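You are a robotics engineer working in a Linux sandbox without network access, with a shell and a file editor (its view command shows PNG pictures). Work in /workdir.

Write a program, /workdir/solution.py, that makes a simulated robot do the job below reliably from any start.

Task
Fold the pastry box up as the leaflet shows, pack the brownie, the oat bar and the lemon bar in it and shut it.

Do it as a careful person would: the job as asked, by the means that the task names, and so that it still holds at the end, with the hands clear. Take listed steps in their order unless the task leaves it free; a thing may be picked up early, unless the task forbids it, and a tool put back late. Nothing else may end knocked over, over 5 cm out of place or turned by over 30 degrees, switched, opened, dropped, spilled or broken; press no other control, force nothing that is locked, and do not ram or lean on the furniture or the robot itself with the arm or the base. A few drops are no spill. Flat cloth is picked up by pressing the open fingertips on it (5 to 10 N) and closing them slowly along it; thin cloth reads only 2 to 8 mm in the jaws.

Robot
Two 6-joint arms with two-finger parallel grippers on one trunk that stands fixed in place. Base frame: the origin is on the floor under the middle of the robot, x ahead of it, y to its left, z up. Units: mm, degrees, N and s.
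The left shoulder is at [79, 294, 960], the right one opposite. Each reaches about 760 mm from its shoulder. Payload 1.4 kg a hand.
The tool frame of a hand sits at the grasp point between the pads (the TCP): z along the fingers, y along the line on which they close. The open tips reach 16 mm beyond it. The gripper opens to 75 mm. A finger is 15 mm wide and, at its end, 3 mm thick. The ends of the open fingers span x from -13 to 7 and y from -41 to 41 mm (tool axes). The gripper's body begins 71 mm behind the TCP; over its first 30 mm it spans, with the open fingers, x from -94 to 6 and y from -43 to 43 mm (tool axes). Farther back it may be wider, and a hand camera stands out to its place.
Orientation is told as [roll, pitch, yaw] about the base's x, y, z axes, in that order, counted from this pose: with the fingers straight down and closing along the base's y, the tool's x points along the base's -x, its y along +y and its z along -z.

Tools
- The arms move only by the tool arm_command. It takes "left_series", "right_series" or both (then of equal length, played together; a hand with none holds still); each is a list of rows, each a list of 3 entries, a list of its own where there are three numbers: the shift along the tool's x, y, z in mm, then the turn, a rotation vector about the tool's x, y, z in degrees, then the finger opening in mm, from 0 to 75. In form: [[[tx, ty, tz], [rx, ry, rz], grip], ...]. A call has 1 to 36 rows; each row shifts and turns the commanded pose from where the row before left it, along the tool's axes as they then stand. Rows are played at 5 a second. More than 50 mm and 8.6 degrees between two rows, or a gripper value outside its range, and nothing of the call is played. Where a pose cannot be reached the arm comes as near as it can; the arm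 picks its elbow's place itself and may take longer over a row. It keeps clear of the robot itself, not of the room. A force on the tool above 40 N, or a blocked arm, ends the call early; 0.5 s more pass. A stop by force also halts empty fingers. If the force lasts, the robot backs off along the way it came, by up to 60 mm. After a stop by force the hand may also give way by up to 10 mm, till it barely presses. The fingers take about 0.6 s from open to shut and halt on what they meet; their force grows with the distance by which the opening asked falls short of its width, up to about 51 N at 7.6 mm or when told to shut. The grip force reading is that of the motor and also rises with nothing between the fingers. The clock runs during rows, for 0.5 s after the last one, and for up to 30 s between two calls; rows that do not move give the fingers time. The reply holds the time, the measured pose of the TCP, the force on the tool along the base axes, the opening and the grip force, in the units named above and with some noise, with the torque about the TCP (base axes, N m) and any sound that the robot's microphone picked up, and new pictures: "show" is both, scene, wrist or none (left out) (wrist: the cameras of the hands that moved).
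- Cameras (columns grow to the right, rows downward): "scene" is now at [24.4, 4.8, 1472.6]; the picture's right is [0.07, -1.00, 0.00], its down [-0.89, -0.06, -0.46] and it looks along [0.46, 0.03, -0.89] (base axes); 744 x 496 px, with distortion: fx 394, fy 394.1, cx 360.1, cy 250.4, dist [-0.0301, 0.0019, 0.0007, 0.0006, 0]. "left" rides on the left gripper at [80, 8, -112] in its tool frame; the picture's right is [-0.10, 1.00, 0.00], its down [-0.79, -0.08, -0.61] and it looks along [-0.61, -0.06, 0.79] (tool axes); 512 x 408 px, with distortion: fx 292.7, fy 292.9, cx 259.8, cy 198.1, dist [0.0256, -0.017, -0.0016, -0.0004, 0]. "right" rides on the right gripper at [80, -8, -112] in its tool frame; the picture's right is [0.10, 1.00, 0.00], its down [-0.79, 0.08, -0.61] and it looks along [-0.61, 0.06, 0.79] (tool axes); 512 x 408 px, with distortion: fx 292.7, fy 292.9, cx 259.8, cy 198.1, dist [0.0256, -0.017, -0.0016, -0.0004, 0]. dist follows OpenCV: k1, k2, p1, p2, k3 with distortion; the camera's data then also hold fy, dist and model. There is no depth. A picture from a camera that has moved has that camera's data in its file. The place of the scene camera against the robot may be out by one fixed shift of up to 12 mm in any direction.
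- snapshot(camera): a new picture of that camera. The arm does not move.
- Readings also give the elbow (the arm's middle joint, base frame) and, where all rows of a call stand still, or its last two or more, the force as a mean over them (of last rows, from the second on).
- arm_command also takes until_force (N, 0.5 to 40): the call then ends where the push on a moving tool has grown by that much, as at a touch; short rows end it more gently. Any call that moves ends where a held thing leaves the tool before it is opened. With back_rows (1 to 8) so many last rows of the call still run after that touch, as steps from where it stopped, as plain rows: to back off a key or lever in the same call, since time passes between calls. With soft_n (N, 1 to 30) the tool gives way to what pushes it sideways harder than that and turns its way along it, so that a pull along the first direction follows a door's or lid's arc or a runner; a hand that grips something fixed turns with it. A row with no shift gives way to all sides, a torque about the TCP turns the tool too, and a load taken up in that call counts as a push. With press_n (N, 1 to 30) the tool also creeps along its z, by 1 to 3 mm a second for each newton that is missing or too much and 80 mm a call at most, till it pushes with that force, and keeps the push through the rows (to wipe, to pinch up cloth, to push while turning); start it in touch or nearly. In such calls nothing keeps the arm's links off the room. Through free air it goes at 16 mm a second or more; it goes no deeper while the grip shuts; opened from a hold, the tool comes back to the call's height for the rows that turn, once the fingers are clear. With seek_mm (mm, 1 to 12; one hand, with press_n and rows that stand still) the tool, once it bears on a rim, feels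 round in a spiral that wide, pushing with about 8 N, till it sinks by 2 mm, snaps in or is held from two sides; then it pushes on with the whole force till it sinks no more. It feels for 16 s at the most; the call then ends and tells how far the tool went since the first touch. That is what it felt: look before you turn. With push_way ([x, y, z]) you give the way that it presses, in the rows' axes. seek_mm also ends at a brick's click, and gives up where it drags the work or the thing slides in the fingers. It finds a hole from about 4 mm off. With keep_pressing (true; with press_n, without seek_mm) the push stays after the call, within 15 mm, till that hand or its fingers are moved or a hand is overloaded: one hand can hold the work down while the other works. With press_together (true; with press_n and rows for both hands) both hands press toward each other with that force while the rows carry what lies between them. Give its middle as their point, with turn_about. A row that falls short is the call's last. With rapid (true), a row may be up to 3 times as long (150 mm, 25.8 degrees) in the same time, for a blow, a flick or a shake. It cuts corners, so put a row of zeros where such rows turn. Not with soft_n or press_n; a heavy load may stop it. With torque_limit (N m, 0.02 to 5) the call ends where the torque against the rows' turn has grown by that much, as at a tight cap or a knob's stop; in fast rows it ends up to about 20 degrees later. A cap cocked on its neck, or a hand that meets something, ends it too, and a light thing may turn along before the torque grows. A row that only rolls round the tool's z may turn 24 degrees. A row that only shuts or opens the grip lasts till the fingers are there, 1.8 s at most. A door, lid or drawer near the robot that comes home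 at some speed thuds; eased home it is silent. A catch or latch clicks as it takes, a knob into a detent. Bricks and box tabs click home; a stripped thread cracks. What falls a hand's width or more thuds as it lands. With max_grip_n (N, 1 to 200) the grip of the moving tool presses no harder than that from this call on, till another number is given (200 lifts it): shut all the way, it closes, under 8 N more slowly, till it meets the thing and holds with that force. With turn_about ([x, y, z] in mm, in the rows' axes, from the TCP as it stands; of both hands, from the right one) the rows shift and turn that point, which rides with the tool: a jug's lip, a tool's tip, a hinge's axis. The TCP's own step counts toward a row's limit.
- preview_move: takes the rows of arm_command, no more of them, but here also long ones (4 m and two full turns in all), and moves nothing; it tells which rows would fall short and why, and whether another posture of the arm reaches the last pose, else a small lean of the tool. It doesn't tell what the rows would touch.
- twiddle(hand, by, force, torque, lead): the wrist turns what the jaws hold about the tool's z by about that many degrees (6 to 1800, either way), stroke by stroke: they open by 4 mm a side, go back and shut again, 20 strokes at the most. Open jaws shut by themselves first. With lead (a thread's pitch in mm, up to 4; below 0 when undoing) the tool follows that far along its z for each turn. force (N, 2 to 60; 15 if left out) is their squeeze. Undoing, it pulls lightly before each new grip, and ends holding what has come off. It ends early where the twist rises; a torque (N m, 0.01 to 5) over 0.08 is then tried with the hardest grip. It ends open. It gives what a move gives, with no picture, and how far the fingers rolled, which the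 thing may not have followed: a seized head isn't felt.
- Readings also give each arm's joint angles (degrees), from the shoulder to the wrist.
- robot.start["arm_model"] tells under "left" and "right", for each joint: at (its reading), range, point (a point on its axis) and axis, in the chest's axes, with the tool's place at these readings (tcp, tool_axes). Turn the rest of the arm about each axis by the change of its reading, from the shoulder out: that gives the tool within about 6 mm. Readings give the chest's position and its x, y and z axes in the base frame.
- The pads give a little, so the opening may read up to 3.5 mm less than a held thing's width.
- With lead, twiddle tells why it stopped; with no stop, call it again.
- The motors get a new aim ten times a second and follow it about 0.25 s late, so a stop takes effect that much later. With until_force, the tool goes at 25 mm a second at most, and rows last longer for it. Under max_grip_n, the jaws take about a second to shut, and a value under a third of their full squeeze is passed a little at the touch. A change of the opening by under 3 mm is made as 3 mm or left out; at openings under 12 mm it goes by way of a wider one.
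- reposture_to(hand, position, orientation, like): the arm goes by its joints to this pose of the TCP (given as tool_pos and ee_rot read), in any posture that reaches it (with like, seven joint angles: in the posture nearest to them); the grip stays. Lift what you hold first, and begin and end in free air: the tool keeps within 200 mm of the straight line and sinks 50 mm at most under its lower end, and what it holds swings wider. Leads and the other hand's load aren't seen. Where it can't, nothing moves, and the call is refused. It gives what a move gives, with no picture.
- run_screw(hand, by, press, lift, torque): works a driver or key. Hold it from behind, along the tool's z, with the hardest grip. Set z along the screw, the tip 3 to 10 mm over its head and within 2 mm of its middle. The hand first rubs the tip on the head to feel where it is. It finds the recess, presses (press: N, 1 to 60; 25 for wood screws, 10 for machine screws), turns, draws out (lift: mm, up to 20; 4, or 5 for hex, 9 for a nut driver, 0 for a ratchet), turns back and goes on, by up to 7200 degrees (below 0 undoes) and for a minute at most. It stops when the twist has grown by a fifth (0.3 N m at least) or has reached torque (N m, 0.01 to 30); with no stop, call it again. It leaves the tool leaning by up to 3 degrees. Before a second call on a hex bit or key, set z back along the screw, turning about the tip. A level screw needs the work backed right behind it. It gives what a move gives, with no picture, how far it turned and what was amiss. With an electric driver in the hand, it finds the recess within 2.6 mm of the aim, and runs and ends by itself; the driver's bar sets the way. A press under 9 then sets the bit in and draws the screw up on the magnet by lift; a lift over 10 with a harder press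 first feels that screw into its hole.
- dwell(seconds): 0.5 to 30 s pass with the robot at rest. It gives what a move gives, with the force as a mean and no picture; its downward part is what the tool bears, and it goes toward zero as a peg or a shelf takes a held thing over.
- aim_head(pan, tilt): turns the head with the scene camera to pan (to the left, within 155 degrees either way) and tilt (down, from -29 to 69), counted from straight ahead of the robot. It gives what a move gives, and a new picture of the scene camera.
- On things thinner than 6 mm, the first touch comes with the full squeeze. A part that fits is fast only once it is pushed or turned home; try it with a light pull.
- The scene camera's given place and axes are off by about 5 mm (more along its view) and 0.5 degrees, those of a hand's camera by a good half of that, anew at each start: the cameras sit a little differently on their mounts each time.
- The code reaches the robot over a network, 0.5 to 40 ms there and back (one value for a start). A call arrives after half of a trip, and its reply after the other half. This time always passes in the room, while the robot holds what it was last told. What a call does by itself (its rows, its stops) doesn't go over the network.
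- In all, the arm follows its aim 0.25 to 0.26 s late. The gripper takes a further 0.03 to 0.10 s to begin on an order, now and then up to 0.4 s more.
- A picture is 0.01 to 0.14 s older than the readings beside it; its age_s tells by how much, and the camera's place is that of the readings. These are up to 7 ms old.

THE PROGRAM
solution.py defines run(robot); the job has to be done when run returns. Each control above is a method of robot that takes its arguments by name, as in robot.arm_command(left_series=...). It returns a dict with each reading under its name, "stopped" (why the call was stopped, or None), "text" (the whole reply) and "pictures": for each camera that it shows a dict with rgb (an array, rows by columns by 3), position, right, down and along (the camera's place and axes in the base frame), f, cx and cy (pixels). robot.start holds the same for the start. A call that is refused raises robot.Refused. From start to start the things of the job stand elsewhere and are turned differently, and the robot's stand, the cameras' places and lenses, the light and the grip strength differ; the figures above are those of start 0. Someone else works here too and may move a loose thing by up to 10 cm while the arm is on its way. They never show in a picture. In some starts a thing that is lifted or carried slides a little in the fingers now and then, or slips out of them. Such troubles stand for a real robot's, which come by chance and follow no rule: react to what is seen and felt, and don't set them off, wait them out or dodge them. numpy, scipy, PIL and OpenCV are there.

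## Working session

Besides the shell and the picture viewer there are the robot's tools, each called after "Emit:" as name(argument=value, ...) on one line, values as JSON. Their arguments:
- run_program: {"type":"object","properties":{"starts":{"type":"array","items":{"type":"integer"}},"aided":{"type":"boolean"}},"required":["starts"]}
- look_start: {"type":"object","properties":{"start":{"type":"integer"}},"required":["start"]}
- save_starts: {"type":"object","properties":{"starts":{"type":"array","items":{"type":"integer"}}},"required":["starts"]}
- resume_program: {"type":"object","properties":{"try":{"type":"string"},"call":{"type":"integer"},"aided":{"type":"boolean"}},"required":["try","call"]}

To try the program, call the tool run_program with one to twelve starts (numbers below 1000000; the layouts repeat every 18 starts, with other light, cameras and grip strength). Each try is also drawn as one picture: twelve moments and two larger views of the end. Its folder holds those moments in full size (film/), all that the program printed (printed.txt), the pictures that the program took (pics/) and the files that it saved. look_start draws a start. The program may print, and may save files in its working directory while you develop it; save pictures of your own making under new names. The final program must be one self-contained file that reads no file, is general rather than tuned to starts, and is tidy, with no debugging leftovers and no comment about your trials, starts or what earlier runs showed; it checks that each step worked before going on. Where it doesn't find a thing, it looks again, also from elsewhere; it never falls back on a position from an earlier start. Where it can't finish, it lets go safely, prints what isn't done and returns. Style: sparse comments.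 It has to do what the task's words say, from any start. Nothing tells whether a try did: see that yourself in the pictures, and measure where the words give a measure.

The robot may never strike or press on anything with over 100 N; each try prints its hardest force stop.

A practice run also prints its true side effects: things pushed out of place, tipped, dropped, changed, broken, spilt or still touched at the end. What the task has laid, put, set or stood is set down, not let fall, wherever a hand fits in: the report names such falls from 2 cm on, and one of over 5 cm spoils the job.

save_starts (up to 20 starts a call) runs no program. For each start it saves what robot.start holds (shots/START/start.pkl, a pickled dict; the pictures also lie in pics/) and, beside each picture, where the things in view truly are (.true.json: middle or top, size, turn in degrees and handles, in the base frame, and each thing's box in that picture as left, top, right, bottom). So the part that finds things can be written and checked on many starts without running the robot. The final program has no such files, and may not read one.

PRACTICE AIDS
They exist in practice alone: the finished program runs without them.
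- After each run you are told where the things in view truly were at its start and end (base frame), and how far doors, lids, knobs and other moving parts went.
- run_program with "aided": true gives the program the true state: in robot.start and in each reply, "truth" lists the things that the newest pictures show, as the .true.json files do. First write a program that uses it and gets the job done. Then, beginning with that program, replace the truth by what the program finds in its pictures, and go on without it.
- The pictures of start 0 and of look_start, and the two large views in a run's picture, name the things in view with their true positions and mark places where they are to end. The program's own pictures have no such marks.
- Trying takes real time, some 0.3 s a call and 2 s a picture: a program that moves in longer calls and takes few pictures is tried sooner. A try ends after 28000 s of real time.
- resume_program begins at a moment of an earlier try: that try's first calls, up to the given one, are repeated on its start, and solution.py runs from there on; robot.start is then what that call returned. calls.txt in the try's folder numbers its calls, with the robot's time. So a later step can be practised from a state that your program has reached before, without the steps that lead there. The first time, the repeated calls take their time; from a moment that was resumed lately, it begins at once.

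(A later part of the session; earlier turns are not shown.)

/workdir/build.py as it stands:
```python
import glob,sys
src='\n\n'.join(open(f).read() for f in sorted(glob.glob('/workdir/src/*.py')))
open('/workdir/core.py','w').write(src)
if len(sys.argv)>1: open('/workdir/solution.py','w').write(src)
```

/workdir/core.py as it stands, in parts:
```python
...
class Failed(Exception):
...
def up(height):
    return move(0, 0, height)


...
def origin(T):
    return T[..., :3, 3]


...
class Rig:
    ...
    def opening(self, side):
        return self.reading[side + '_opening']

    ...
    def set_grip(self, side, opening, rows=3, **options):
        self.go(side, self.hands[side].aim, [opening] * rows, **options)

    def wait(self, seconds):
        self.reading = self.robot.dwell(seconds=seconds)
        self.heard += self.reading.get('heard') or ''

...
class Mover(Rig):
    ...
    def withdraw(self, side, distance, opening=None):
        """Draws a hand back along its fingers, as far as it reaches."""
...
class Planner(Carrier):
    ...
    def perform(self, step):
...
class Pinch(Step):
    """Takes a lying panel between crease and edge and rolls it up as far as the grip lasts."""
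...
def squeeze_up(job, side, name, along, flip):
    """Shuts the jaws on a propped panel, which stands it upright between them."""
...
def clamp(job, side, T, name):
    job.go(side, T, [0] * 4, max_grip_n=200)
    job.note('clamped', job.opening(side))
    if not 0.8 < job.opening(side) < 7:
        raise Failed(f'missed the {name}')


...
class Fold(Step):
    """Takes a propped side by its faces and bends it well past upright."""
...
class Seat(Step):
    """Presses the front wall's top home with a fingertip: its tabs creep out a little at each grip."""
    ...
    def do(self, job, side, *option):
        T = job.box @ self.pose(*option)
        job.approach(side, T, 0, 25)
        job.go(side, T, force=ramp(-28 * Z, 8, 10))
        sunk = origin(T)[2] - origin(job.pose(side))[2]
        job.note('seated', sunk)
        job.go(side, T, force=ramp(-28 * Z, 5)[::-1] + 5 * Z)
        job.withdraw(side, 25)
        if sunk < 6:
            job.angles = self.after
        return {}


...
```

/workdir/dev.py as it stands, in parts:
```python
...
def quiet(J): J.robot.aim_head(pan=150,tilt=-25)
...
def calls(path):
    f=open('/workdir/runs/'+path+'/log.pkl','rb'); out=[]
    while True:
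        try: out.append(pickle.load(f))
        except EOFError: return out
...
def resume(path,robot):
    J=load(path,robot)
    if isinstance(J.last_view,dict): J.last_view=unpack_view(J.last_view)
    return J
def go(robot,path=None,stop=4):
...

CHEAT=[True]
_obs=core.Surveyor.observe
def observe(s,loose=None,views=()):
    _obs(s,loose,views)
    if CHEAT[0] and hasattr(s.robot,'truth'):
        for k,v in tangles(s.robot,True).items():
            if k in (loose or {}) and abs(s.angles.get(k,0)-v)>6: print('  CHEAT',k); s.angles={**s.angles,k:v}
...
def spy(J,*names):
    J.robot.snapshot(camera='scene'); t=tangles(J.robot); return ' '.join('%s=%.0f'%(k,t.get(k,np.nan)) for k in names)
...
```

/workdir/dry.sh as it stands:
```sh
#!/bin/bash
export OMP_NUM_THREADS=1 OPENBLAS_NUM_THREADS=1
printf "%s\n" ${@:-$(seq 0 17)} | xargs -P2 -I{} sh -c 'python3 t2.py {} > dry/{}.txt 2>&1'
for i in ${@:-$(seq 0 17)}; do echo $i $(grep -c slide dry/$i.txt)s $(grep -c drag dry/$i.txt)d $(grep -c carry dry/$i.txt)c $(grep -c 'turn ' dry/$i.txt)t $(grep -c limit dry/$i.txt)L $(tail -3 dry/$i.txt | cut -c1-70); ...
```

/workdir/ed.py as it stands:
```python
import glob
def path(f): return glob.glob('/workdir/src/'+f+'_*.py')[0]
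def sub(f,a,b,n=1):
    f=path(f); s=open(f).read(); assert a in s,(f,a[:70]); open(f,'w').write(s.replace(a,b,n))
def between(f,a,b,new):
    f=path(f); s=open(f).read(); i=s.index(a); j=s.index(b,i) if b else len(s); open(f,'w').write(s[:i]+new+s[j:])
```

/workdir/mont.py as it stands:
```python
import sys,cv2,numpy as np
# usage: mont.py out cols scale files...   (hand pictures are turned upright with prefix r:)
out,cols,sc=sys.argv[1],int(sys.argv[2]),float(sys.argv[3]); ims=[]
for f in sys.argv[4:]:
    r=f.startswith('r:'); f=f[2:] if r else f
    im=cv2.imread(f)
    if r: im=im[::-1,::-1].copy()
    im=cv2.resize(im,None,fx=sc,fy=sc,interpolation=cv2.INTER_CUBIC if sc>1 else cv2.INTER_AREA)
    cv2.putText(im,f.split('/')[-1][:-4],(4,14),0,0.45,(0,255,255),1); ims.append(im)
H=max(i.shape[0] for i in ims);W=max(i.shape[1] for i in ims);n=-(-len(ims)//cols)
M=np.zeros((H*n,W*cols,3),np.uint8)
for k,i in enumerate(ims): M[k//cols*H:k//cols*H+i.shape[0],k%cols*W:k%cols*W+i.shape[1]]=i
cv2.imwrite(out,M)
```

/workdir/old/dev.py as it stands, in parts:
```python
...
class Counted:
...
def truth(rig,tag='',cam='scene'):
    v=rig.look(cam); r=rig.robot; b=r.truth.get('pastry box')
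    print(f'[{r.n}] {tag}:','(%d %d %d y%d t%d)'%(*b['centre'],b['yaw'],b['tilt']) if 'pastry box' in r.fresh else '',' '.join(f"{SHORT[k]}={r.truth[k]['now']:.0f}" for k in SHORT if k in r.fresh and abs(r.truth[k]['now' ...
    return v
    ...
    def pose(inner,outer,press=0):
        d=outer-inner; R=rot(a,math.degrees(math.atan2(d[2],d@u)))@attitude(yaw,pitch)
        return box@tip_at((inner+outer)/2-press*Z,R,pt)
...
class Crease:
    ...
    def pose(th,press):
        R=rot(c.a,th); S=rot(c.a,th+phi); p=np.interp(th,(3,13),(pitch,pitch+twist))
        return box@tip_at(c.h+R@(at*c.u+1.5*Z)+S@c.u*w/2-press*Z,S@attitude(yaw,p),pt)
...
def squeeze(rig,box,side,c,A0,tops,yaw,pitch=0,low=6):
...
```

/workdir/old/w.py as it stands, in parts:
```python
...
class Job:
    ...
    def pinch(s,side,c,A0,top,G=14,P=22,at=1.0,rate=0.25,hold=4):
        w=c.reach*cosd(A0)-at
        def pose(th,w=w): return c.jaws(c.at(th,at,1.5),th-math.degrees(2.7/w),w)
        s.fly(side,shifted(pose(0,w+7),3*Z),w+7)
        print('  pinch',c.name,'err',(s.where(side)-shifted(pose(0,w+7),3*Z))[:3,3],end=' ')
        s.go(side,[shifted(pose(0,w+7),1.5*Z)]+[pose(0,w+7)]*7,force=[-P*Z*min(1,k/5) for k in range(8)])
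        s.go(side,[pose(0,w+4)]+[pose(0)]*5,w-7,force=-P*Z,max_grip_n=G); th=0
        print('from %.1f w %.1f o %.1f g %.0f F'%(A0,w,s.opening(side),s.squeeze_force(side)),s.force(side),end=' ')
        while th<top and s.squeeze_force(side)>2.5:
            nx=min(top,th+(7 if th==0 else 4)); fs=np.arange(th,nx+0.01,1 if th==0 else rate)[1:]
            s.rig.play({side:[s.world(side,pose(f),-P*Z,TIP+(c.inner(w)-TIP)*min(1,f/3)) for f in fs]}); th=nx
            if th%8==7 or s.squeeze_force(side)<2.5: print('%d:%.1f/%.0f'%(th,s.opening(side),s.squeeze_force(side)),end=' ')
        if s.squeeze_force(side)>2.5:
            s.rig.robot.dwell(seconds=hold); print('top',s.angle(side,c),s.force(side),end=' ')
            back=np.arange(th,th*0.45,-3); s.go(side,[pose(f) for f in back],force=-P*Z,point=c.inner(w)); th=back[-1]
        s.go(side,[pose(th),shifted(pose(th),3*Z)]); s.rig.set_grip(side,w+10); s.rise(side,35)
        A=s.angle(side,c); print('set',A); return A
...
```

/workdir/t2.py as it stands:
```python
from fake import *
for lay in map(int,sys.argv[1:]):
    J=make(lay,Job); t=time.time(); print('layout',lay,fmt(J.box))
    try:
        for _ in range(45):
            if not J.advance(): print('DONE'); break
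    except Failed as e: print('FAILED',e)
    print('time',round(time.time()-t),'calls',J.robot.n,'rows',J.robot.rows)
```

```bash
cd /workdir; for i in $(seq 0 17); do [ -f dry/$i.txt ] && echo $i $(grep -c slide dry/$i.txt)s $(grep -c drag dry/$i.txt)d $(grep -c carry dry/$i.txt)c $(grep -c 'turn ' dry/$i.txt)t $(grep -c limit dry/$i.txt)L $(tail -3 dry/$i.txt | cut -c1-70); done; pgrep -af t2.py; cat dry/0.txt | cut -c1-120
```

```text
0 2s 0d 2c 0t 0L Seat front wall right [ 0. 90. 0.] 25.0 Seat front wall right [ 0. 90. 0.] 25.0 time 97 calls 431 rows 4203
1 2s 0d 1c 0t 0L Seat front wall left [ 0. -90. 0.] 25.0 Seat front wall left [ 0. -90. 0.] 25.0 time 92 calls 445 rows 4367
2 4s 0d 4c 0t 0L Seat front wall left [ 0. -90. 0.] 25.0 Seat front wall left [ 0. -90. 0.] 25.0 time 87 calls 478 rows 4702
3 1s 0d 2c 0t 0L Seat front wall right [ 0. 90. 0.] 25.0 Seat front wall right [ 0. 90. 0.] 25.0 time 50 calls 439 rows 4638
4 1s 0d 2c 0t 0L Seat front wall right [ 0. 90. 0.] 25.0 Seat front wall right [ 0. 90. 0.] 25.0 time 43 calls 438 rows 4947
5 3s 0d 4c 0t 0L Seat front wall left [ 0. -90. 0.] 25.0 Seat front wall left [ 0. -90. 0.] 25.0 time 99 calls 472 rows 4503
6 3s 0d 4c 0t 0L Seat front wall right [ 0. 90. 0.] 25.0 Seat front wall right [ 0. 90. 0.] 25.0 time 103 calls 461 rows 4408
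7 2s 0d 0c 0t 0L Seat front wall right [ 0. 90. 0.] 25.0 Seat front wall right [ 0. 90. 0.] 25.0 time 60 calls 442 rows 4966
8 3s 0d 7c 0t 0L Seat front wall right [ 0. 90. 0.] 25.0 Seat front wall right [ 0. 90. 0.] 25.0 time 96 calls 489 rows 4958
9 4s 0d 3c 0t 0L Seat front wall right [ 0. 90. 0.] 25.0 Seat front wall right [ 0. 90. 0.] 25.0 time 195 calls 466 rows 4897
10 2s 0d 2c 0t 0L Seat front wall right [ 0. 90. 0.] 25.0 Seat front wall right [ 0. 90. 0.] 25.0 time 99 calls 447 rows 4768
11 2s 0d 2c 0t 0L Seat front wall right [ 0. 90. 0.] 25.0 Seat front wall right [ 0. 90. 0.] 25.0 time 64 calls 445 rows 4389
12 1s 0d 6c 0t 0L Seat front wall right [ 0. 90. 0.] 25.0 Seat front wall right [ 0. 90. 0.] 25.0 Seat front wall right [ 0. 90. 0.] 25.0
13 0s 0d 0c 0t 0L Pinch far side left [ 0. -1. 58.] 25.0 Fold far side left [ 0. -1. 0.] 25.0 Pinch near side left [ 0. 1. 58.] 6.0
layout 0 (336.0 138.0 0 y28.0)
  Pinch far side left [ 0. -1. 58.] 25.0
  Fold far side left [ 0. -1.  0.] 25.0
  Pinch near side left [-60.   1.  58.] 6.0
  place 5 15 10.5 2 (354.8 144.0 0 y40.4)
  carry oat bar right (499.0 -116.0 0 y-102.0) (518.4 -206.8 0 y-166.1) [11.  -0.   4.5] 0.0
  carry lemon bar right (603.0 98.0 0 y63.0) (724.7 -75.2 0 y13.9) [-21.4   0.    5. ] 50.0
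  slide 26 (354.8 144.0 0 y40.4) 15.0
  Fold near side left [-60.   1. -36.] 9.2
  Pinch inner left [-10.  -1.  58.] 14.6
  Ear far front ear left [ -1. -12.  70.   0.] 14.6
  Ear far front ear left [  1.   0. 152.   0.] 11.7
  Ear near front ear right [  1.   0. 152.   0.] 14.0
  Ear far back ear left [ -1.   0. 152.   0.] 14.6
  place 5 10 8.0 1 (403.4 58.7 0 y17.4)
  slide 28 (403.4 58.7 0 y17.4) 15.0
  Ear near back ear right [ -1. -12. 152.   0.] 8.0
  Lift front wall right [0. 1. 0.] 25.0
  Lock inner wall right [72.  1. 18.] 23.9
  Seat front wall right [ 0. 90.  0.] 25.0
  Seat front wall right [ 0. 90.  0.] 25.0
  Seat front wall right [ 0. 90.  0.] 25.0
  Seat front wall right [ 0. 90.  0.] 25.0
  Seat front wall right [ 0. 90.  0.] 25.0
  Seat front wall right [ 0. 90.  0.] 25.0
  Seat front wall right [ 0. 90.  0.] 25.0
  Seat front wall right [ 0. 90.  0.] 25.0
  Seat front wall right [ 0. 90.  0.] 25.0
  Seat front wall right [ 0. 90.  0.] 25.0
  Seat front wall right [ 0. 90.  0.] 25.0
  Seat front wall right [ 0. 90.  0.] 25.0
  Seat front wall right [ 0. 90.  0.] 25.0
  Seat front wall right [ 0. 90.  0.] 25.0
  Seat front wall right [ 0. 90.  0.] 25.0
  Seat front wall right [ 0. 90.  0.] 25.0
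  Seat front wall right [ 0. 90.  0.] 25.0
  Seat front wall right [ 0. 90.  0.] 25.0
  Seat front wall right [ 0. 90.  0.] 25.0
  Seat front wall right [ 0. 90.  0.] 25.0
  Seat front wall right [ 0. 90.  0.] 25.0
  Seat front wall right [ 0. 90.  0.] 25.0
  Seat front wall right [ 0. 90.  0.] 25.0
  Seat front wall right [ 0. 90.  0.] 25.0
  Seat front wall right [ 0. 90.  0.] 25.0
  Seat front wall right [ 0. 90.  0.] 25.0
  Seat front wall right [ 0. 90.  0.] 25.0
  Seat front wall right [ 0. 90.  0.] 25.0
  Seat front wall right [ 0. 90.  0.] 25.0
  Seat front wall right [ 0. 90.  0.] 25.0
  Seat front wall right [ 0. 90.  0.] 25.0
time 97 calls 431 rows 4203
```

```bash
cd /workdir && pkill -f t2.py; pkill xargs; cat > e1.py <<'E'
from ed import *
sub('j',"""        if sunk < 6:
            job.angles = self.after
        return {}""","""        if sunk > 9:
            raise Failed('missed the top of the front wall')
        job.angles = self.after
        return {}""")
E
python3 e1.py && python3 build.py && cat >> fake.py <<'E'
_seat=Seat.do
def seat(s,job,*a):
    try: _seat(s,job,*a)
    except Failed as e:
        if 'missed the top' not in str(e): raise
    job.angles=s.after; return {}
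Seat.do=seat
E
sed -i 's/^CHEAT=\[True\]/CHEAT=[False]/' dev.py
cat > solution.py <<'E'
import sys; sys.path.insert(0,'/workdir')
from dev import *
def run(robot): go(robot,None,4)
E
(./dry.sh > dry/all.txt 2>&1 &)
```

```text
(no output)
```

Emit:
run_program(starts=[0,3], aided=true)

```text
start 0: the program ran to its end; ended at 957 s after 434 calls; force stops 1, the hardest at 40 N; side effects: bake box lid is still touched; picture: runs/085_start0/film.png
truly, at the start (base frame, mm): pastry box middle [336.0, 138.0, 741.0], turned 28.0 degrees; brownie middle [632.0, -76.0, 752.0], turned -35.0 degrees; pastry box inside top [336.0, 139.0, 743.0], turned 28.0 degrees; oat bar middle [499.0, -116.0, 751.0], turned -102.0 degrees; lemon bar middle [603.0, 98.0, 750.0], turned 63.0 degrees; pastry box back wall middle [279.0, 248.0, 741.0], turned to -0.0 degrees (shut 90.0, open 0.0); pastry box right side middle [442.0, 193.0, 741.0], turned to 0.0 degrees (shut 90.0, open 0.0); pastry box right back ear middle [385.0, 301.0, 741.0], turned to 0.0 degrees (shut 90.0, open 0.0); pastry box left side middle [231.0, 82.0, 741.0], turned to 0.0 degrees (shut 90.0, open 0.0); pastry box left back ear middle [174.0, 191.0, 741.0], turned to 0.0 degrees (shut 90.0, open 0.0); pastry box front wall middle [394.0, 27.0, 741.0], turned to -0.0 degrees (shut 90.0, open 0.0); pastry box lid middle [224.0, 353.0, 741.0], turned to 0.0 degrees (shut 90.0, open 0.0); pastry box right front ear middle [499.0, 84.0, 741.0], turned to -0.0 degrees (shut 90.0, open 0.0); pastry box right lid wing middle [318.0, 407.0, 741.0], turned to 0.0 degrees (shut 90.0, open 0.0); pastry box wall top middle [408.0, 0.0, 741.0], turned to -0.0 degrees (shut 90.0, open 0.0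); pastry box left front ear middle [288.0, -26.0, 741.0], turned to -0.0 degrees (shut 90.0, open 0.0)
truly, at the end (base frame, mm): pastry box middle [345.0, 94.0, 742.0], turned 18.0 degrees; brownie middle [632.0, -76.0, 752.0], turned -35.0 degrees; pastry box inside top [345.0, 96.0, 743.0], turned 18.0 degrees; oat bar middle [527.0, -235.0, 751.0], turned 135.0 degrees; lemon bar middle [559.0, -170.0, 750.0], turned -29.0 degrees; pastry box left front ear middle [270.0, -49.0, 766.0], turned to -45.7 degrees (shut 90.0, open 0.0); pastry box front wall middle [383.0, -25.0, 742.0], turned to -0.0 degrees (shut 90.0, open 0.0); pastry box wall top middle [392.0, -54.0, 742.0], turned to 0.1 degrees (shut 90.0, open 0.0); pastry box inner wall middle [400.0, -80.0, 754.0], turned to 27.4 degrees (shut 90.0, open 0.0); pastry box left side middle [255.0, 65.0, 769.0], turned to 83.5 degrees (shut 90.0, open 0.0); pastry box right front ear middle [444.0, 14.0, 773.0], turned to 64.2 degrees (shut 90.0, open 0.0); pastry box right side middle [437.0, 123.0, 769.0], turned to 80.7 degrees (shut 90.0, open 0.0); box leaflet middle [573.0, 466.0, 873.0], turned -46.0 degrees
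truly, parts that move: pastry box back wall turns from 90 (shut) to 0 (open) degrees: -0 at the start, -0.1 to 2.1 on the way, -0 at the end; pastry box right side turns from 90 (shut) to 0 (open) degrees: 0 at the start, 0 to 136.2 on the way, 80.7 at the end; pastry box right back ear turns from 90 (shut) to 0 (open) degrees: 0 at the start, -3.3 to 0 on the way, -1 at the end; pastry box left side turns from 90 (shut) to 0 (open) degrees: 0 at the start, 0 to 162.3 on the way, 83.5 at the end; pastry box left back ear turns from 90 (shut) to 0 (open) degrees: 0 at the start, -78.3 to 1.1 on the way, -44.8 at the end; pastry box front wall turns from 90 (shut) to 0 (open) degrees: -0 at the start, -0.3 to 0.7 on the way, -0 at the end; pastry box lid turns from 90 (shut) to 0 (open) degrees: 0 at the start, -0.5 to 0.5 on the way, 0 at the end; pastry box right front ear turns from 90 (shut) to 0 (open) degrees: -0 at the start, -3.3 to 109.9 on the way, 64.2 at the end
back ear -4>-4 (0) err [  7.4 -81.7 -10.5]
[277] observe (346.3 265.1 0 y91.7) 169/171 near front ear 2>-0 (0) near side 50>61 (64) near back ear -4>0 (0) err [12.3  2.1 -0.3]
[277] Fold near side left [  0.   1. -12.] 14.4
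[282] squeezed 6.2
[284] clamped 2.0
[286] turned 7.4
[292] observe (342.0 263.3 0 y91.8) 306/399 err [11.  -1.7 -0.2]
[292] place 8 14 8.4 1 (357.1 87.6 0 y12.8)
[294] close oat bar (509.3 -119.8 0 y77.9) [ 3.9 -3.2  0. ] 1.0 true [ 499. -116.] -102.0
[294] carry oat bar right (509.3 -119.8 0 y77.9) (532.5 -238.4 0 y-46.2) [-2.6  0.   4.5] 24.0
[296] still oat bar 9 0.5
[298] gripped 44.9 6.2
[301] lowered 44.9
[303] slide 52 (396.3 139.1 0 y39.3) 4.1
  [308] HELD right 18.1 4.1 q [66.7 52.  77.3 20.9 89.3 -2.2] dq [-0.3 -0.4 -0.1 -3.2  1.5  0.3] tip [274.4 199.9 769.3] chest 35 31.0 F [1.1, -0.4, 4.1]
[321] rubbed {left=5.4 right=9.0} {left=-1.4 right=-4.3}
[327] observe (396.3 139.1 0 y38.4) 8/372 err [ 47.3 -50.9 -46.6]
[328] observe (359.2 188.5 0 y85.1) 221/324 err [10.2 -1.5  0.1]
[328] slide 67 (357.1 87.6 0 y12.8) 12.4
[347] rubbed {left=2.4 right=7.6} {left=-0.8 right=1.4}
[353] observe (357.6 96.4 0 y15.0) 52/387 err [ 4.6 -9.6 -8. ]
[354] observe (362.0 104.7 0 y23.0) 318/386 err [ 9.  -1.3 -0. ]
[354] slide 10 (357.1 87.6 0 y12.8) 15.0
[365] rubbed {left=1.7 right=9.1} {left=-2.4 right=2.2}
[370] observe (355.5 93.4 0 y17.4) 283/366 err [ 9.5 -1.6 -0.6]
  off: {'near front ear': '-0/-46', 'near back ear': '0/-45'}
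[370] Pinch inner right [20.  1. 40.] 25.0
[383] pinched 35.0 False 44.5
[388] observe (355.1 92.7 0 y17.3) 349/442 inner 13>15 (10) err [ 9.1 -1.3 -0.7]
  off: {'near front ear': '-0/-46', 'near back ear': '0/-45'}
[388] Pinch inner right [20.  1. 40.] 25.0
[403] pinched 40.0 True 48.8
[410] observe (354.8 92.6 0 y17.1) 344/434 inner 27>29 (27) err [ 9.8 -1.4 -0.9]
  off: {'near front ear': '-0/-46', 'near back ear': '0/-45'}
[410] Ear far front ear right [  1. -24. 110.  14.] 25.0
[417] clamped 2.0
[419] turned 2.0
[426] observe (354.9 92.7 0 y17.1) 365/403 far front ear 62>62 (64) err [ 9.9 -1.3 -0.9]
  off: {'near front ear': '-0/-46', 'near back ear': '0/-45'}
[426] Ear near front ear right [  1.   0. 152.   0.] 23.8
[433] clamped 0.0
[433] TROUBLE missed the near front ear
GAVE UP enough
final {'front': 0, 'top': 0, 'inner': 27, 'back': 0, 'lid': 0, 'flap': 0, 'near side': 84, 'near front ear': -46, 'near back ear': -45, 'near wing': 0, 'far side': 81, 'far front ear': 64, 'far back ear': -1, 'far wing': 1}

start 3: the program ran to its end; ended at 610 s after 274 calls; force stops 0; side effects: none; picture: runs/085_start3/film.png
truly, at the start (base frame, mm): pastry box middle [392.0, 137.0, 741.0], turned 23.0 degrees; brownie middle [585.0, 1.0, 752.0], turned 2.0 degrees; pastry box inside top [392.0, 138.0, 743.0], turned 23.0 degrees; oat bar middle [650.0, 108.0, 751.0], turned 114.0 degrees; lemon bar middle [565.0, -116.0, 750.0], turned 11.0 degrees; pastry box back wall middle [344.0, 251.0, 741.0], turned to -0.0 degrees (shut 90.0, open 0.0); pastry box left back ear middle [235.0, 203.0, 741.0], turned to 0.0 degrees (shut 90.0, open 0.0); pastry box left side middle [282.0, 90.0, 741.0], turned to 0.0 degrees (shut 90.0, open 0.0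); pastry box left front ear middle [330.0, -23.0, 741.0], turned to -0.0 degrees (shut 90.0, open 0.0); pastry box right back ear middle [455.0, 296.0, 741.0], turned to 0.0 degrees (shut 90.0, open 0.0); pastry box lid middle [298.0, 361.0, 741.0], turned to 0.0 degrees (shut 90.0, open 0.0); pastry box right side middle [502.0, 183.0, 741.0], turned to 0.0 degrees (shut 90.0, open 0.0); pastry box left lid wing middle [196.0, 322.0, 741.0], turned to 0.0 degrees (shut 90.0, open 0.0); pastry box right lid wing middle [397.0, 406.0, 741.0], turned to 0.0 degrees (shut 90.0, open 0.0); pastry box front wall middle [440.0, 22.0, 741.0], turned to -0.0 degrees (shut 90.0, open 0.0); pastry box wall top middle [452.0, -7.0, 741.0], turned to -0.0 degrees (shut 90.0, open 0.0)
truly, at the end (base frame, mm): brownie middle [570.0, -204.0, 752.0], turned -49.0 degrees; oat bar middle [650.0, 108.0, 751.0], turned 114.0 degrees; lemon bar middle [565.0, -116.0, 750.0], turned 11.0 degrees; pastry box right front ear middle [525.0, 58.0, 768.0], turned to -0.5 degrees (shut 90.0, open 0.0); lid middle [825.0, 210.0, 856.0], turned -45.0 degrees; pastry box inner wall middle [457.0, -35.0, 743.0], turned to -0.0 degrees (shut 90.0, open 0.0); pastry box front wall middle [435.0, 22.0, 742.0], turned to 0.7 degrees (shut 90.0, open 0.0); takeaway cup middle [909.0, 124.0, 796.0], turned 35.0 degrees; lid middle [908.0, 125.0, 856.0], turned 35.0 degrees
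truly, parts that move: pastry box back wall turns from 90 (shut) to 0 (open) degrees: -0 at the start, -0.1 to 2.9 on the way, 0 at the end; pastry box left back ear turns from 90 (shut) to 0 (open) degrees: 0 at the start, 0 to 1.2 on the way, 1.1 at the end; pastry box left side turns from 90 (shut) to 0 (open) degrees: 0 at the start, 0 to 56.2 on the way, 30.5 at the end; pastry box left front ear turns from 90 (shut) to 0 (open) degrees: -0 at the start, -0 to 0.3 on the way, 0.1 at the end; pastry box right back ear turns from 90 (shut) to 0 (open) degrees: 0 at the start, -1.1 to 0 on the way, -1 at the end; pastry box lid turns from 90 (shut) to 0 (open) degrees: 0 at the start, -0.2 to 0.5 on the way, -0 at the end; pastry box right side turns from 90 (shut) to 0 (open) degrees: 0 at the start, 0 to 134.7 on the way, 79.2 at the end; pastry box left lid wing turns from 90 (shut) to 0 (open) degrees: 0 at the start, 0 to 1.3 on the way, 1.3 at the end

[220] observe (381.2 134.5 0 y21.0) 370/394 near side 36>22 (21) err [-9.8 -2.5 -0. ]
[220] Pinch near side left [30.  1. 48.] 25.0
[236] pinched 45.0 True 48.9
[243] observe (380.2 134.6 0 y21.1) 369/394 near side 35>26 (30) err [-9.8 -3.4  0.1]
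[243] place 5 15 12.9 5 (361.9 210.6 0 y71.0)
[245] close brownie (573.0 -2.0 0 y15.0) [2.1 1.7 0. ] 0.7 true [585.   1.] 2.0
[245] carry brownie right (573.0 -2.0 0 y15.0) (558.6 -210.0 0 y-46.0) [0.5 0.  4.5] 33.0
[247] still brownie 9 0.7
[249] gripped 51.0 2.5
[252] lowered 51.0
[256] close oat bar (648.1 108.1 0 y105.5) [8.1 2.7 0. ] 1.0 true [650. 108.] 114.0
[256] carry oat bar left (648.1 108.1 0 y105.5) (733.4 92.5 0 y164.0) [23.2 -1.6  5. ] 50.0
[258] still oat bar 9 0.2
[258] TROUBLE the oat bar has been moved
[259] observe (381.7 135.1 0 y21.0) 214/239 err [-8.3 -2.9  0. ]
[259] cake oat bar (664.7 103.9 0 y41.6) 0.4 true [650. 108.] 114.0
[260] cake oat bar (660.2 104.0 0 y50.1) 0.4 true [650. 108.] 114.0
[261] gone brownie
[261] cake brownie (561.8 -216.6 0 y45.0) 0.5 true [ 570. -204.] -49.0
[261] cake oat bar (657.7 99.9 0 y28.3) 0.4 true [650. 108.] 114.0
[262] cake brownie (579.6 -217.5 0 y-134.0) 0.4 true [ 570. -204.] -49.0
[262] cake oat bar (654.9 106.5 0 y-92.5) 0.5 true [650. 108.] 114.0
[263] TROUBLE cannot find the brownie
[264] observe (381.7 135.2 0 y21.0) 218/239 err [-8.3 -2.8 -0. ]
[264] cake brownie (573.5 -210.7 0 y-45.2) 0.4 true [ 570. -204.] -49.0
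[264] cake oat bar (662.7 104.6 0 y45.1) 0.4 true [650. 108.] 114.0
[265] cake brownie (570.7 -215.5 0 y45.7) 0.4 true [ 570. -204.] -49.0
[265] cake oat bar (663.2 103.9 0 y43.2) 0.4 true [650. 108.] 114.0
[266] cake brownie (561.9 -216.2 0 y46.0) 0.5 true [ 570. -204.] -49.0
[266] cake oat bar (656.8 98.9 0 y26.8) 0.4 true [650. 108.] 114.0
[267] cake oat bar (654.9 106.5 0 y-92.5) 0.5 true [650. 108.] 114.0
[268] TROUBLE cannot find the oat bar
[269] observe (381.6 135.1 0 y21.0) 221/238 err [-8.4 -2.9  0. ]
[269] cake oat bar (657.2 104.4 0 y62.0) 0.4 true [650. 108.] 114.0
[270] cake oat bar (664.5 103.8 0 y40.9) 0.4 true [650. 108.] 114.0
[271] cake oat bar (662.3 99.1 0 y27.1) 0.4 true [650. 108.] 114.0
[272] cake oat bar (659.7 107.7 0 y106.4) 0.5 true [650. 108.] 114.0
[273] TROUBLE cannot find the oat bar
GAVE UP enough
final {'front': 1, 'top': 0, 'inner': 0, 'back': 0, 'flap': 0, 'near side': 30, 'near front ear': 0, 'near back ear': 1, 'near wing': 1, 'far side': 79, 'far front ear': 0, 'far back ear': -1, 'far wing': 0}
```

```bash
cd /workdir && cat > pr.sh <<'E'
#!/bin/bash
# pr.sh run [from] [to]: compact log
awk -v a=${2:-0} -v b=${3:-99999} '{ if (match($0,/\[[0-9]+\]/)) n=substr($0,RSTART+1,RLENGTH-2)+0; if (n>=a && n<=b) print }' runs/$1*/full.txt | grep -v "cake \|clamped 2\.\|turned 2\.\|left the tool\|wall 8\.[6-8]" | sed -E 's/observe \([^)]*\)/obs/; s/ +/ /g' | cut -c1-170
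E
for r in 085_start0 085_start3; do cp runs/$r/printed.txt runs/$r/full.txt; done; ./pr.sh 085_start0 0 277; echo; ./pr.sh 085_start3 0 220; cat dry/all.txt
```

```text
[25] obs 245/246 err [-4.1 -3.3 -0.7]
[25] calibrated left 8 9 0.5
[44] obs 269/276 err [-4.1 -3.4 -0.7]
[44] calibrated right 8 8 0.7
[45] Pinch far side left [ 0. -1. 58.] 25.0
[57] pinched 31.0 False 47.6
[62] obs 336/340 far side 10>10 (9) err [ 9.5 -1.7 0.2]
[62] Pinch far side left [ 0. -1. 58.] 25.0
[81] pinched 57.0 True 48.8
[88] obs 343/347 far side 35>37 (38) err [ 9.3 -0.8 0. ]
[88] Fold far side left [ 0. -1. 0.] 25.0
[95] squeezed 3.5
[99] turned 12.1
[104] obs 228/277 err [10.8 -0.9 0. ]
[104] Pinch near side left [-30. 1. 48.] 11.6
[122] pinched 48.0 True 51.1
 [128] HELD left 6.5 0.3 q [19.3 13.1 98.3 72.4 89.3 -0.4] dq [ 0.1 -0.6 1.9 -1.6 -0.2 0.1] tip [311.9 210. 930.8] chest 1 150.0 F [-2.4, 0.8, -1.4]
[130] obs 274/318 near side 23>26 (25) err [ 9.7 -1.7 -0.8]
[130] place 5 15 14.4 6 (345.1 184.3 0 y83.8)
[132] close lemon bar (613.9 95.3 0 y63.3) [-4.4 0.8 0. ] 0.7 true [603. 98.] 63.0
[132] carry lemon bar right (613.9 95.3 0 y63.3) (567.8 -171.3 0 y-16.2) [-15.7 -1.6 5. ] 50.0
[135] still lemon bar 9 0.6
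[137] gripped 42.1 1.7
[144] obs 207/245 err [10.7 -1.2 -0.7]
[144] place 5 15 14.4 6 (354.3 175.0 0 y83.8)
[147] close lemon bar (616.8 85.2 0 y53.9) [-14.9 1.4 0. ] 0.7 true [607. 90.] 53.0
[147] carry lemon bar right (616.8 85.2 0 y53.9) (567.8 -171.3 0 y-16.2) [-15.7 -1.6 5. ] 50.0
[150] still lemon bar 9 0.5
[152] gripped 39.4 4.3
[155] lowered 39.4
[157] slide 55 (354.3 175.0 0 y83.8) 11.5
[164] sure 1.6 0.8 120 115
[178] rubbed {left=11.0 right=1.7} {left=4.8 right=-0.8}
[183] obs 171/188 err [ 9.7 -0.7 -0.3]
[183] slide 8 (354.3 175.0 0 y83.8) 11.5
[196] rubbed {left=8.5 right=4.0} {left=3.0 right=-0.7}
[201] obs 195/202 err [ 9.7 -1. -0.2]
[214] obs 223/232 err [10. -1.1 -0.2]
[214] calibrated left 11 11 0.6
[227] obs 228/232 err [ 9.9 -1.1 -0.2]
[227] calibrated right 12 9 0.7
[227] Fold near side left [ 0. 1. -12.] 14.4
[232] squeezed 37.1
[232] TROUBLE the near side did not stand up
[237] obs 225/231 near front ear 0>2 (0) near side 26>21 (24) near back ear 0>-4 (1) err [10.3 0.8 -0.8]
[237] Pinch near side left [ 0. 1. 58.] 18.9
[253] pinched 46.0 True 45.2
[260] obs 271/309 near side 35>39 (41) err [10.5 1.1 -0.7]
[260] Fold near side left [ 0. 1. -12.] 14.4
[267] squeezed 3.5
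 [270] stopped row 13 (left hand): the force on the tool passed its limit at 40 N (the readings are from after the stop); 
[271] TROUBLE stopped in row 13 (left hand): the force on the tool passed its limit at 40 N (the readings are from after the stop); the commanded pose is now the measured
[276] obs 11/220 near front ear 2>2 (0) near side 50>50 (64) near back ear -4>-4 (0) err [ 7.4 -81.7 -10.5]
[277] obs 169/171 near front ear 2>-0 (0) near side 50>61 (64) near back ear -4>0 (0) err [12.3 2.1 -0.3]
[277] Fold near side left [ 0. 1. -12.] 14.4

[24] obs 319/334 err [ 6.7 9.6 -0.3]
[24] calibrated left 8 8 0.5
[42] obs 289/302 err [ 6.8 9.6 -0.3]
[42] calibrated right 8 4 0.5
[43] Pinch far side left [ 0. -1. 58.] 25.0
[59] pinched 35.0 False 47.2
[64] obs 362/377 far side 13>12 (10) err [-9.3 -3.1 -0.3]
[64] Pinch far side left [ 0. -1. 58.] 25.0
[82] pinched 55.0 True 50.0
[89] obs 359/384 far side 35>39 (37) err [-9.5 -2.8 -0.5]
[89] Fold far side left [ 0. -1. 0.] 25.0
[96] squeezed 3.8
[100] turned 14.3
[106] obs 308/379 err [-8.6 -2.4 0.1]
[106] Pinch near side left [30. 1. 48.] 25.0
[124] pinched 48.0 True 51.3
[131] obs 348/385 near side 23>24 (24) err [-9.8 -3.3 -0. ]
[131] Pinch near side left [30. 1. 48.] 25.0
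[146] pinched 43.0 True 47.0
[153] obs 348/391 near side 35>24 (23) err [-9.6 -3. -0.4]
[153] Pinch near side left [30. 1. 48.] 25.0
[168] pinched 43.0 True 47.5
[175] obs 345/389 near side 35>24 (23) err [-9.6 -3.2 0.1]
[175] Pinch near side left [30. 1. 48.] 25.0
[190] pinched 43.0 True 48.3
[197] obs 356/394 near side 35>23 (23) err [-10. -3. -0.1]
[197] Pinch near side left [30. 1. 48.] 25.0
[213] pinched 44.0 True 48.3
[220] obs 370/394 near side 36>22 (21) err [-9.8 -2.5 -0. ]
[220] Pinch near side left [30. 1. 48.] 25.0
0 2s 2d 6c 0t 0L Close lid left [ 0. -1. -48.] 24.5 DONE time 172 calls 412 rows 4105
1 2s 2d 5c 0t 0L Close lid left [ 40. -1. -24.] 25.0 DONE time 157 calls 433 rows 4347
2 4s 3d 7c 0t 0L Close lid left [-40. -1. -24.] 23.8 DONE time 107 calls 472 rows 4985
3 1s 2d 3c 0t 0L carry brownie left (29.6 489.3 0 y158.6) (325.9 -127.0 3 y-4.0) [-6. FAILED cannot reach the oat bar time 74 calls 383 rows 3758
4 1s 1d 2c 0t 0L place 0 4 25.0 1076 (385.2 -154.5 0 y11.6) FAILED found no place to fold the flap time 54 calls 315 rows 3084
5 3s 2d 8c 0t 0L Close lid left [ 40. -1. -48.] 22.4 DONE time 91 calls 470 rows 4841
6 3s 3d 10c 0t 0L Close lid left [-40. -1. -48.] 25.0 DONE time 135 calls 480 rows 4822
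7 2s 1d 4c 0t 0L Close lid left [ 0. -1. -24.] 24.6 DONE time 76 calls 421 rows 4072
8 3s 3d 13c 0t 0L Close lid left [ 40. -1. -24.] 25.0 DONE time 135 calls 513 rows 4890
9 4s 0d 3c 0t 0L place 0 6 25.0 569 (333.7 -56.0 0 y38.4) FAILED found no place to fold the back wall time 130 calls 304 rows 2926
10 2s 2d 7c 0t 0L Close lid left [ 40. -1. -24.] 25.0 DONE time 141 calls 445 rows 4532
11 2s 2d 6c 1t 0L Close lid left [-40. -1. -12.] 25.0 DONE time 112 calls 437 rows 4453
12 1s 1d 10c 0t 0L Close lid left [-40. -1. -36.] 25.0 DONE time 61 calls 410 rows 3970
13 2s 2d 6c 1t 0L Close lid left [ 0. -1. -48.] 24.5 DONE time 114 calls 444 rows 4404
14 1s 4d 11c 0t 0L Close lid left [-40. -1. 0.] 25.0 DONE time 131 calls 447 rows 4193
15 2s 1d 3c 0t 0L Close lid left [-40. -1. -12.] 25.0 DONE time 43 calls 412 rows 3940
16 2s 2d 5c 0t 0L Close lid left [ 40. -1. -48.] 24.7 DONE time 99 calls 450 rows 4484
17 1s 2d 8c 0t 0L Close lid left [-40. -1. -48.] 25.0 DONE time 111 calls 411 rows 4118
```

```bash
cd /workdir && cat >> dev.py <<'E'
def to_file(): sys.stdout=open('full.txt','w',buffering=1)
_go=go
def go(*a): to_file(); _go(*a)
E
cat > pic.py <<'E'
# pic.py run call... : scene/hand pictures taken at or just after these calls
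import sys,glob,re,subprocess
run=sys.argv[1]; lines=[l for l in open(f'runs/{run}/calls.txt')]
print(lines[int(sys.argv[2])][:200])
E
head -5 runs/085_start0/calls.txt | cut -c1-200; sed -n 266,272p runs/085_start0/calls.txt | cut -c1-200; ls runs/085_start0/film runs/085_start0/*.pkl | tr '\n' ' ' | sed 's#runs/085_start0/##g'; ls runs/085_start0/pics/*.png | sed 's#.*/##' | tr '\n' ' '; cat lg.py
```

```text
1 2.8 s arm_command
2 6.4 s arm_command
3 7.8 s aim_head
4 9.3 s aim_head
5 17.6 s arm_command
266 605.5 s reposture_to
267 606.4 s arm_command
268 608.7 s arm_command
269 610.0 s arm_command
270 613.9 s arm_command
271 614.7 s reposture_to
272 615.4 s arm_command
ck0045.pkl ck0062.pkl ck0088.pkl ck0104.pkl ck0130.pkl ck0144.pkl ck0227.pkl ck0237.pkl ck0260.pkl ck0277.pkl ck0292.pkl ck0370.pkl ck0388.pkl ck0410.pkl ck0426.pkl close_0132.pkl close_0147.pkl close_0294.pkl log.pkl obs_0025.pkl obs_0044.pkl obs_0062.pkl obs_0088.pkl obs_0104.pkl obs_0130.pkl obs_0144.pkl obs_0183.pkl obs_0201.pkl obs_0214.pkl obs_0227.pkl obs_0237.pkl obs_0260.pkl obs_0276.pkl obs_0277.pkl obs_0292.pkl obs_0327.pkl obs_0328.pkl obs_0353.pkl obs_0354.pkl obs_0370.pkl obs_0388.pkl obs_0410.pkl obs_0426.pkl still_0135.pkl still_0150.pkl still_0296.pkl  film: 00_0s.png 01_63s.png 02_131s.png 03_275s.png 04_456s.png 05_534s.png 06_621s.png 07_751s.png 08_811s.png 09_868s.png 10_940s.png 11_957s.png 000_left.png 000_right.png 000_scene.png 004_scene.png 005_scene.png 008_scene.png 012_left.png 015_left.png 017_left.png 020_left.png 022_left.png 025_left.png 028_left.png 031_left.png 033_scene.png 037_right.png 039_right.png 042_right.png 045_right.png 048_right.png 050_right.png 053_right.png 055_right.png 058_scene.png 059_scene.png 062_scene.png 079_left.png 081_scene.png 083_scene.png 109_left.png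 111_scene.png 113_scene.png 128_left.png 129_scene.png 132_scene.png 155_left.png 158_scene.png 161_left.png 164_right.png 174_scene.png 178_left.png 181_right.png 196_scene.png 216_scene.png 223_scene.png 234_scene.png 237_left.png 239_left.png 241_left.png 243_left.png 245_left.png 248_scene.png 251_right.png 253_right.png 255_right.png 257_right.png 259_right.png 261_scene.png 263_scene.png 271_scene.png 273_scene.png 293_left.png 295_scene.png 297_scene.png 311_scene.png 312_scene.png 314_scene.png 325_left.png 327_scene.png 329_right.png 331_right.png 348_scene.png 363_scene.png 364_scene.png 371_scene.png 389_scene.png 390_scene.png 397_scene.png 406_scene.png 408_scene.png 422_right.png 424_scene.png 426_scene.png 444_right.png 446_scene.png 451_scene.png 459_right.png 462_scene.png 467_scene.png 470_scene.png # lg.py run side first last : readings per call, with lag of the tips behind the command
from dev import *
C=calls(sys.argv[1]); sides=sys.argv[2].split(','); a,b=int(sys.argv[3]),int(sys.argv[4])
for i,(n,k,arg,r,cmd) in enumerate(C):
    if a<=n<=b and 'left_tool_pos' in r:
        s='%d %s'%(n,k[:5] if k!='arm_command' else 'x%d'%max(len(v) for x,v in arg.items() if 'series' in x))
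        for side in sides:
            T=read_pose(r,side); c=C[min(i+1,len(C)-1)][4][side]
            s+=' | tip %s lag %s rot %s o %.1f g %.1f F %s'%(apply(T,TIP)-(0,0,740),apply(T,TIP)-apply(c,TIP),rotvec(inv(c)@T),r[side+'_opening'],r[side+'_gripper_force'],np.round(r[side+'_ft_force']))
        print(s,r.get('heard') or '')
```

```bash
cd /workdir && P=runs/085_start0/pics; python3 mont.py v/a.png 3 0.66 $P/297_scene.png $P/311_scene.png $P/327_scene.png $P/348_scene.png $P/363_scene.png $P/371_scene.png; python3 lg.py 085_start0 left 95 100; python3 lg.py 085_start0 left 267 271; python3 lg.py 085_start0 left 282 288; python3 lg.py 085_start0 left,right 311 321
```

```text
95 x1 | tip [415.5 185.2   1.8] lag [1.1 4.2 7.8] rot [-0.8  0.8  0.3] o 3.5 g 6.6 F [ 4. -1. 14.] 
96 x9 | tip [415.  184.3  16.4] lag [-1.6  0.3  0.6] rot [0.1 0.2 0.1] o 5.9 g 2.1 F [-1.  1.  0.] 
97 x4 | tip [414.9 184.   17.1] lag [-1.7 -0.   1.3] rot [0.4 0.3 0.3] o 2.3 g 50.9 F [-2.  1. -0.] 
98 x16 | tip [414.3 173.8   1.2] lag [ 4.4 -2.5  8.3] rot [ 0.4 -0.7  1.8] o 11.7 g 50.0 F [-7. 10. 35.] 
99 dwell | tip [415.  174.    2.8] lag [ 5.1 -2.4  9.9] rot [-0.8 -0.4  1.3] o 12.1 g 51.2 F [-2.  0. 24.] 
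100 x12 | tip [416.3 185.5  17.5] lag [-0.7  1.4  1.3] rot [-0.1  0.2  0.1] o 2.0 g 51.4 F [-4.  1.  1.] 
267 x1 | tip [328.3  95.4   3.7] lag [-2.7 -3.3  7.1] rot [ 0.8  0.8 -0.1] o 3.5 g 4.5 F [ 2. -2. 12.] 
268 x9 | tip [328.1 100.   13.2] lag [-2.   2.1 -0.4] rot [-0.1  0.7  0.2] o 5.5 g 1.4 F [ 1. -1. -0.] 
269 x4 | tip [327.3 100.1  12.9] lag [-2.8  2.2 -0.7] rot [-0.1  0.6  0.2] o 2.0 g 51.3 F [ 2. -0. -0.] 
270 x16 | tip [337.2 118.6   6.2] lag [0. 0. 0.] rot [0. 0. 0.] o 3.1 g 51.3 F [ 1. -2. 10.] 
271 repos | tip [338.9 121.1   6.3] lag [1.7 2.5 0.1] rot [-1.3 -0.4 -0.6] o 2.7 g 51.0 F [-1. -1.  6.] 
282 x15 | tip [338.3 177.9   2.8] lag [-0.9 -1.5  6.2] rot [ 0.5  0.5 -0. ] o 6.2 g 7.2 F [ 3. -1. 16.] 
283 x9 | tip [337.6 180.9  13.1] lag [-0.4  2.1  0.4] rot [-0.1  0.   0.4] o 6.2 g 0.6 F [ 3. -1. -3.] 
284 x4 | tip [337.7 180.7  13. ] lag [-0.4  1.8  0.3] rot [-0.2  0.1  0.1] o 2.0 g 50.1 F [-2.  1.  0.] 
285 x16 | tip [340.8 185.6   6.1] lag [-0.4 -2.7  8.1] rot [1.1 0.7 0.4] o 7.8 g 51.0 F [-5. -3. 26.] 
286 dwell | tip [341.  185.7   6. ] lag [-0.2 -2.7  8.1] rot [1.3 0.6 0.4] o 7.4 g 51.4 F [-4. -3. 23.] 
287 x12 | tip [338.5 178.8  13.3] lag [0.4 0.2 0.4] rot [ 0.3 -0.2  0.2] o 2.0 g 49.0 F [ 1. -1.  0.] 
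288 x3 | tip [338.7 178.4  13.1] lag [ 0.5 -0.2  0.2] rot [-0.  -0.3  0. ] o 30.0 g 0.0 F [0. 0. 0.] 
311 x6 | tip [390.7 321.9   1.4] lag [0.1 3.7 5.3] rot [-0.6  1.  -0. ] o 0.0 g 38.3 F [-0. -0. 11.] | tip [289.3 222.4  18.2] lag [16.6 25.3 24.1] rot [ 2.3 -6.9  1.5] o 34.3 g 4.6 F [-2. -2. 19.] 
313 x6 | tip [403.  306.9   2. ] lag [-16.8  13.6   6.9] rot [ 0.7  5.  -0.3] o 0.0 g 38.3 F [-5.  3.  6.] | tip [295.2 219.1  18.2] lag [ 5.1 41.  26.7] rot [-2.1 -9.1  1.4] o 29.2 g 8.4 F [-3.  1. 16.] 
314 x6 | tip [426.  282.3   1.9] lag [-16.4  12.8   7.1] rot [ 0.8  4.8 -0.5] o 0.0 g 38.4 F [-5.  3.  6.] | tip [305.9 213.4  19. ] lag [ 2.5 47.1 27.7] rot [ -3.6 -10.3   1.4] o 21.4 g 6.0 F [-4.  3. 14.] 
315 x6 | tip [439.6 258.6   2.1] lag [-9.6 13.5  7.7] rot [-0.1  4.2 -0.5] o 0.0 g 38.2 F [-4.  5.  5.] | tip [309.8 204.1  16.2] lag [24.  58.1 33.3] rot [ -0.4 -13.9   0.4] o 16.8 g 3.0 F [ 2.  3. 18.] 
316 x6 | tip [445.2 237.8   2.2] lag [-9.8 13.6  7.7] rot [ 0.1  4.  -0.5] o 0.0 g 38.6 F [-4.  3.  5.] | tip [310.5 193.8  14.9] lag [26.8 71.6 36.9] rot [ -1.1 -17.1   0.9] o 11.3 g 7.2 F [ 0.  7. 18.] 
317 x6 | tip [450.4 220.    2.3] lag [-10.2  18.4   7.7] rot [-0.2  5.2 -0.4] o 0.0 g 38.0 F [-6.  7.  8.] | tip [312.5 189.   14.7] lag [22.2 72.2 35.6] rot [ -2.1 -16.4   1.4] o 10.9 g 4.5 F [-1.  5. 19.] 
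318 x6 | tip [458.7 192.4   2.3] lag [-7.9 17.   7.8] rot [-0.5  4.4 -0.4] o 0.0 g 38.7 F [-2.  5.  7.] | tip [316.5 179.9  15.3] lag [17.3 66.2 34.3] rot [ -2.8 -15.3   1.9] o 10.5 g 3.1 F [-3.  5. 20.] 
319 x6 | tip [466.1 171.4   2.5] lag [-3.9 18.9  8. ] rot [-0.7  4.7 -0. ] o 0.0 g 38.0 F [-2.  5.  5.] | tip [320.9 173.4  15.4] lag [12.1 60.8 31.7] rot [ -3.5 -13.5   2.1] o 10.5 g 2.9 F [-5.  3. 20.] 
320 x5 | tip [470.2 154.2   2.8] lag [-2.1 22.   8.2] rot [-1.6  5.1  0.1] o 0.0 g 38.4 F [5. 4. 7.] | tip [324.3 169.   15.5] lag [ 8.3 56.2 29.5] rot [ -3.7 -12.3   2. ] o 10.5 g 2.8 F [-5.  3. 19.] 
321 x5 | tip [472.4 130.4   2.7] lag [-1.8 20.   8.1] rot [-1.1  4.6  0.1] o 0.0 g 38.4 F [-2.  4.  6.] | tip [326.7 167.3  16.5] lag [ 6.1 52.5 28.4] rot [ -4.2 -11.2   1.8] o 10.5 g 2.7 F [-7.  3. 20.] 
```

View /workdir/v/a.png

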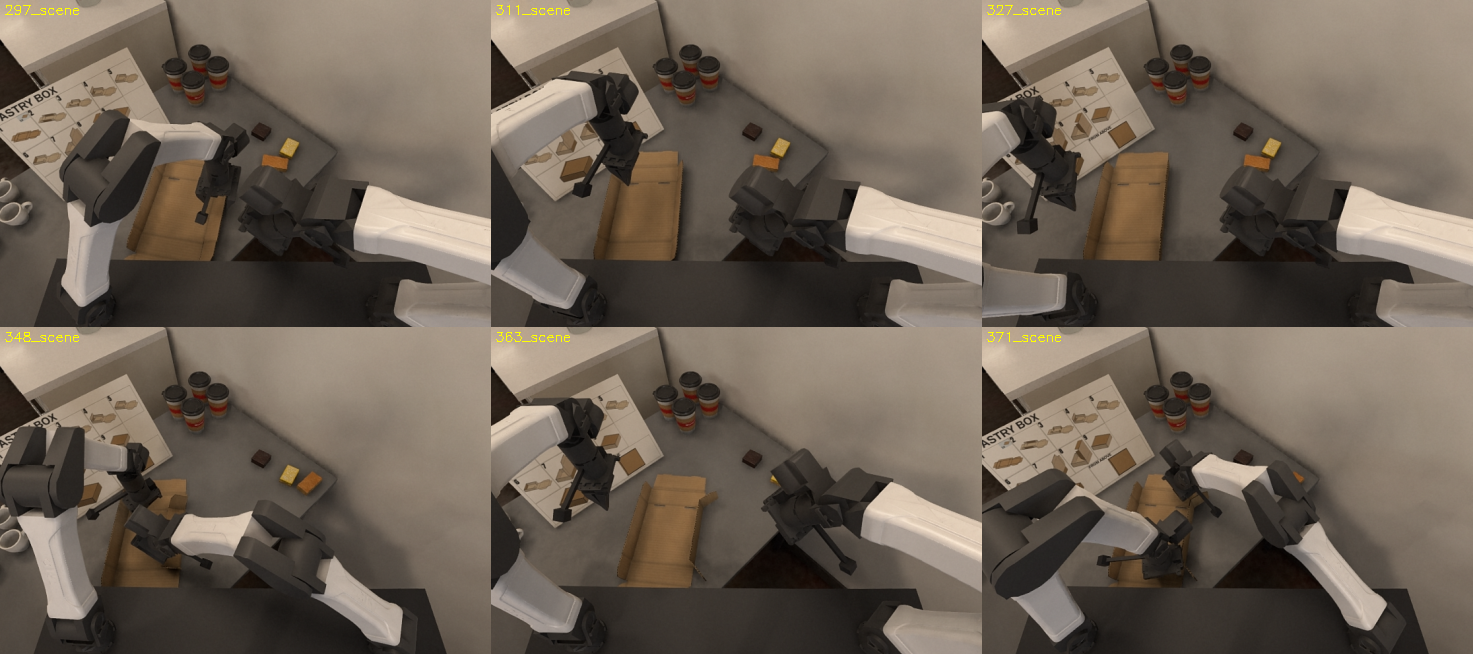

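```bash
cd /workdir && cat > solution.py <<'E'
import sys; sys.path.insert(0,'/workdir')
from dev import *
def run(robot):
    J=resume('085_start3/ck0089',robot); s='left'
    def rep(t,n):
        a=spy(J,n); b=J.robot.truth['pastry box']; T=J.pose(s)
        print(t,a,'box',b['centre'],b['yaw'],b['tilt'],'o %.1f g %.0f'%(J.opening(s),J.squeeze(s)),'lag',origin(T)-origin(J.hands[s].aim),np.round(J.reading[s+'_ft_force']),flush=True)
    st=Fold(J.angles,'far side'); o=(0,-1,0); pose=lambda a:J.box@st.pose(*o,a)
    squeeze_up(J,s,'far side',0,-1)
    J.go(s,J.box@st.pose(*o,90,np.r_[3,8,15,15,15]),6); clamp(J,s,pose(90),'x'); last=90
    for a in (115,130,140,147,154):
        A=np.linspace(last,a,6); J.go(s,up(np.interp(A,(90,120),(0,9)))@pose(A)); rep(a,'far side'); last=a
    J.wait(6); A=np.linspace(154,88,12); J.go(s,up(np.interp(A,(90,120),(0,9)))@pose(A)); J.angles['far side']=84; J.set_grip(s,30); J.withdraw(s,52); J.observe(); rep('set','far side')
    J.perform(Pinch(J.angles,'near side'))
    st=Pinch(J.angles,'near side')
    play=Rig.play
    def p(x,*a,**k):
        play(x,*a,**k); rep('  ','near side')
    Rig.play=p
    J.perform(st)
    squeeze_up(J,s,'near side',30,1)
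    quiet(J)
E
```

```text
(no output)
```

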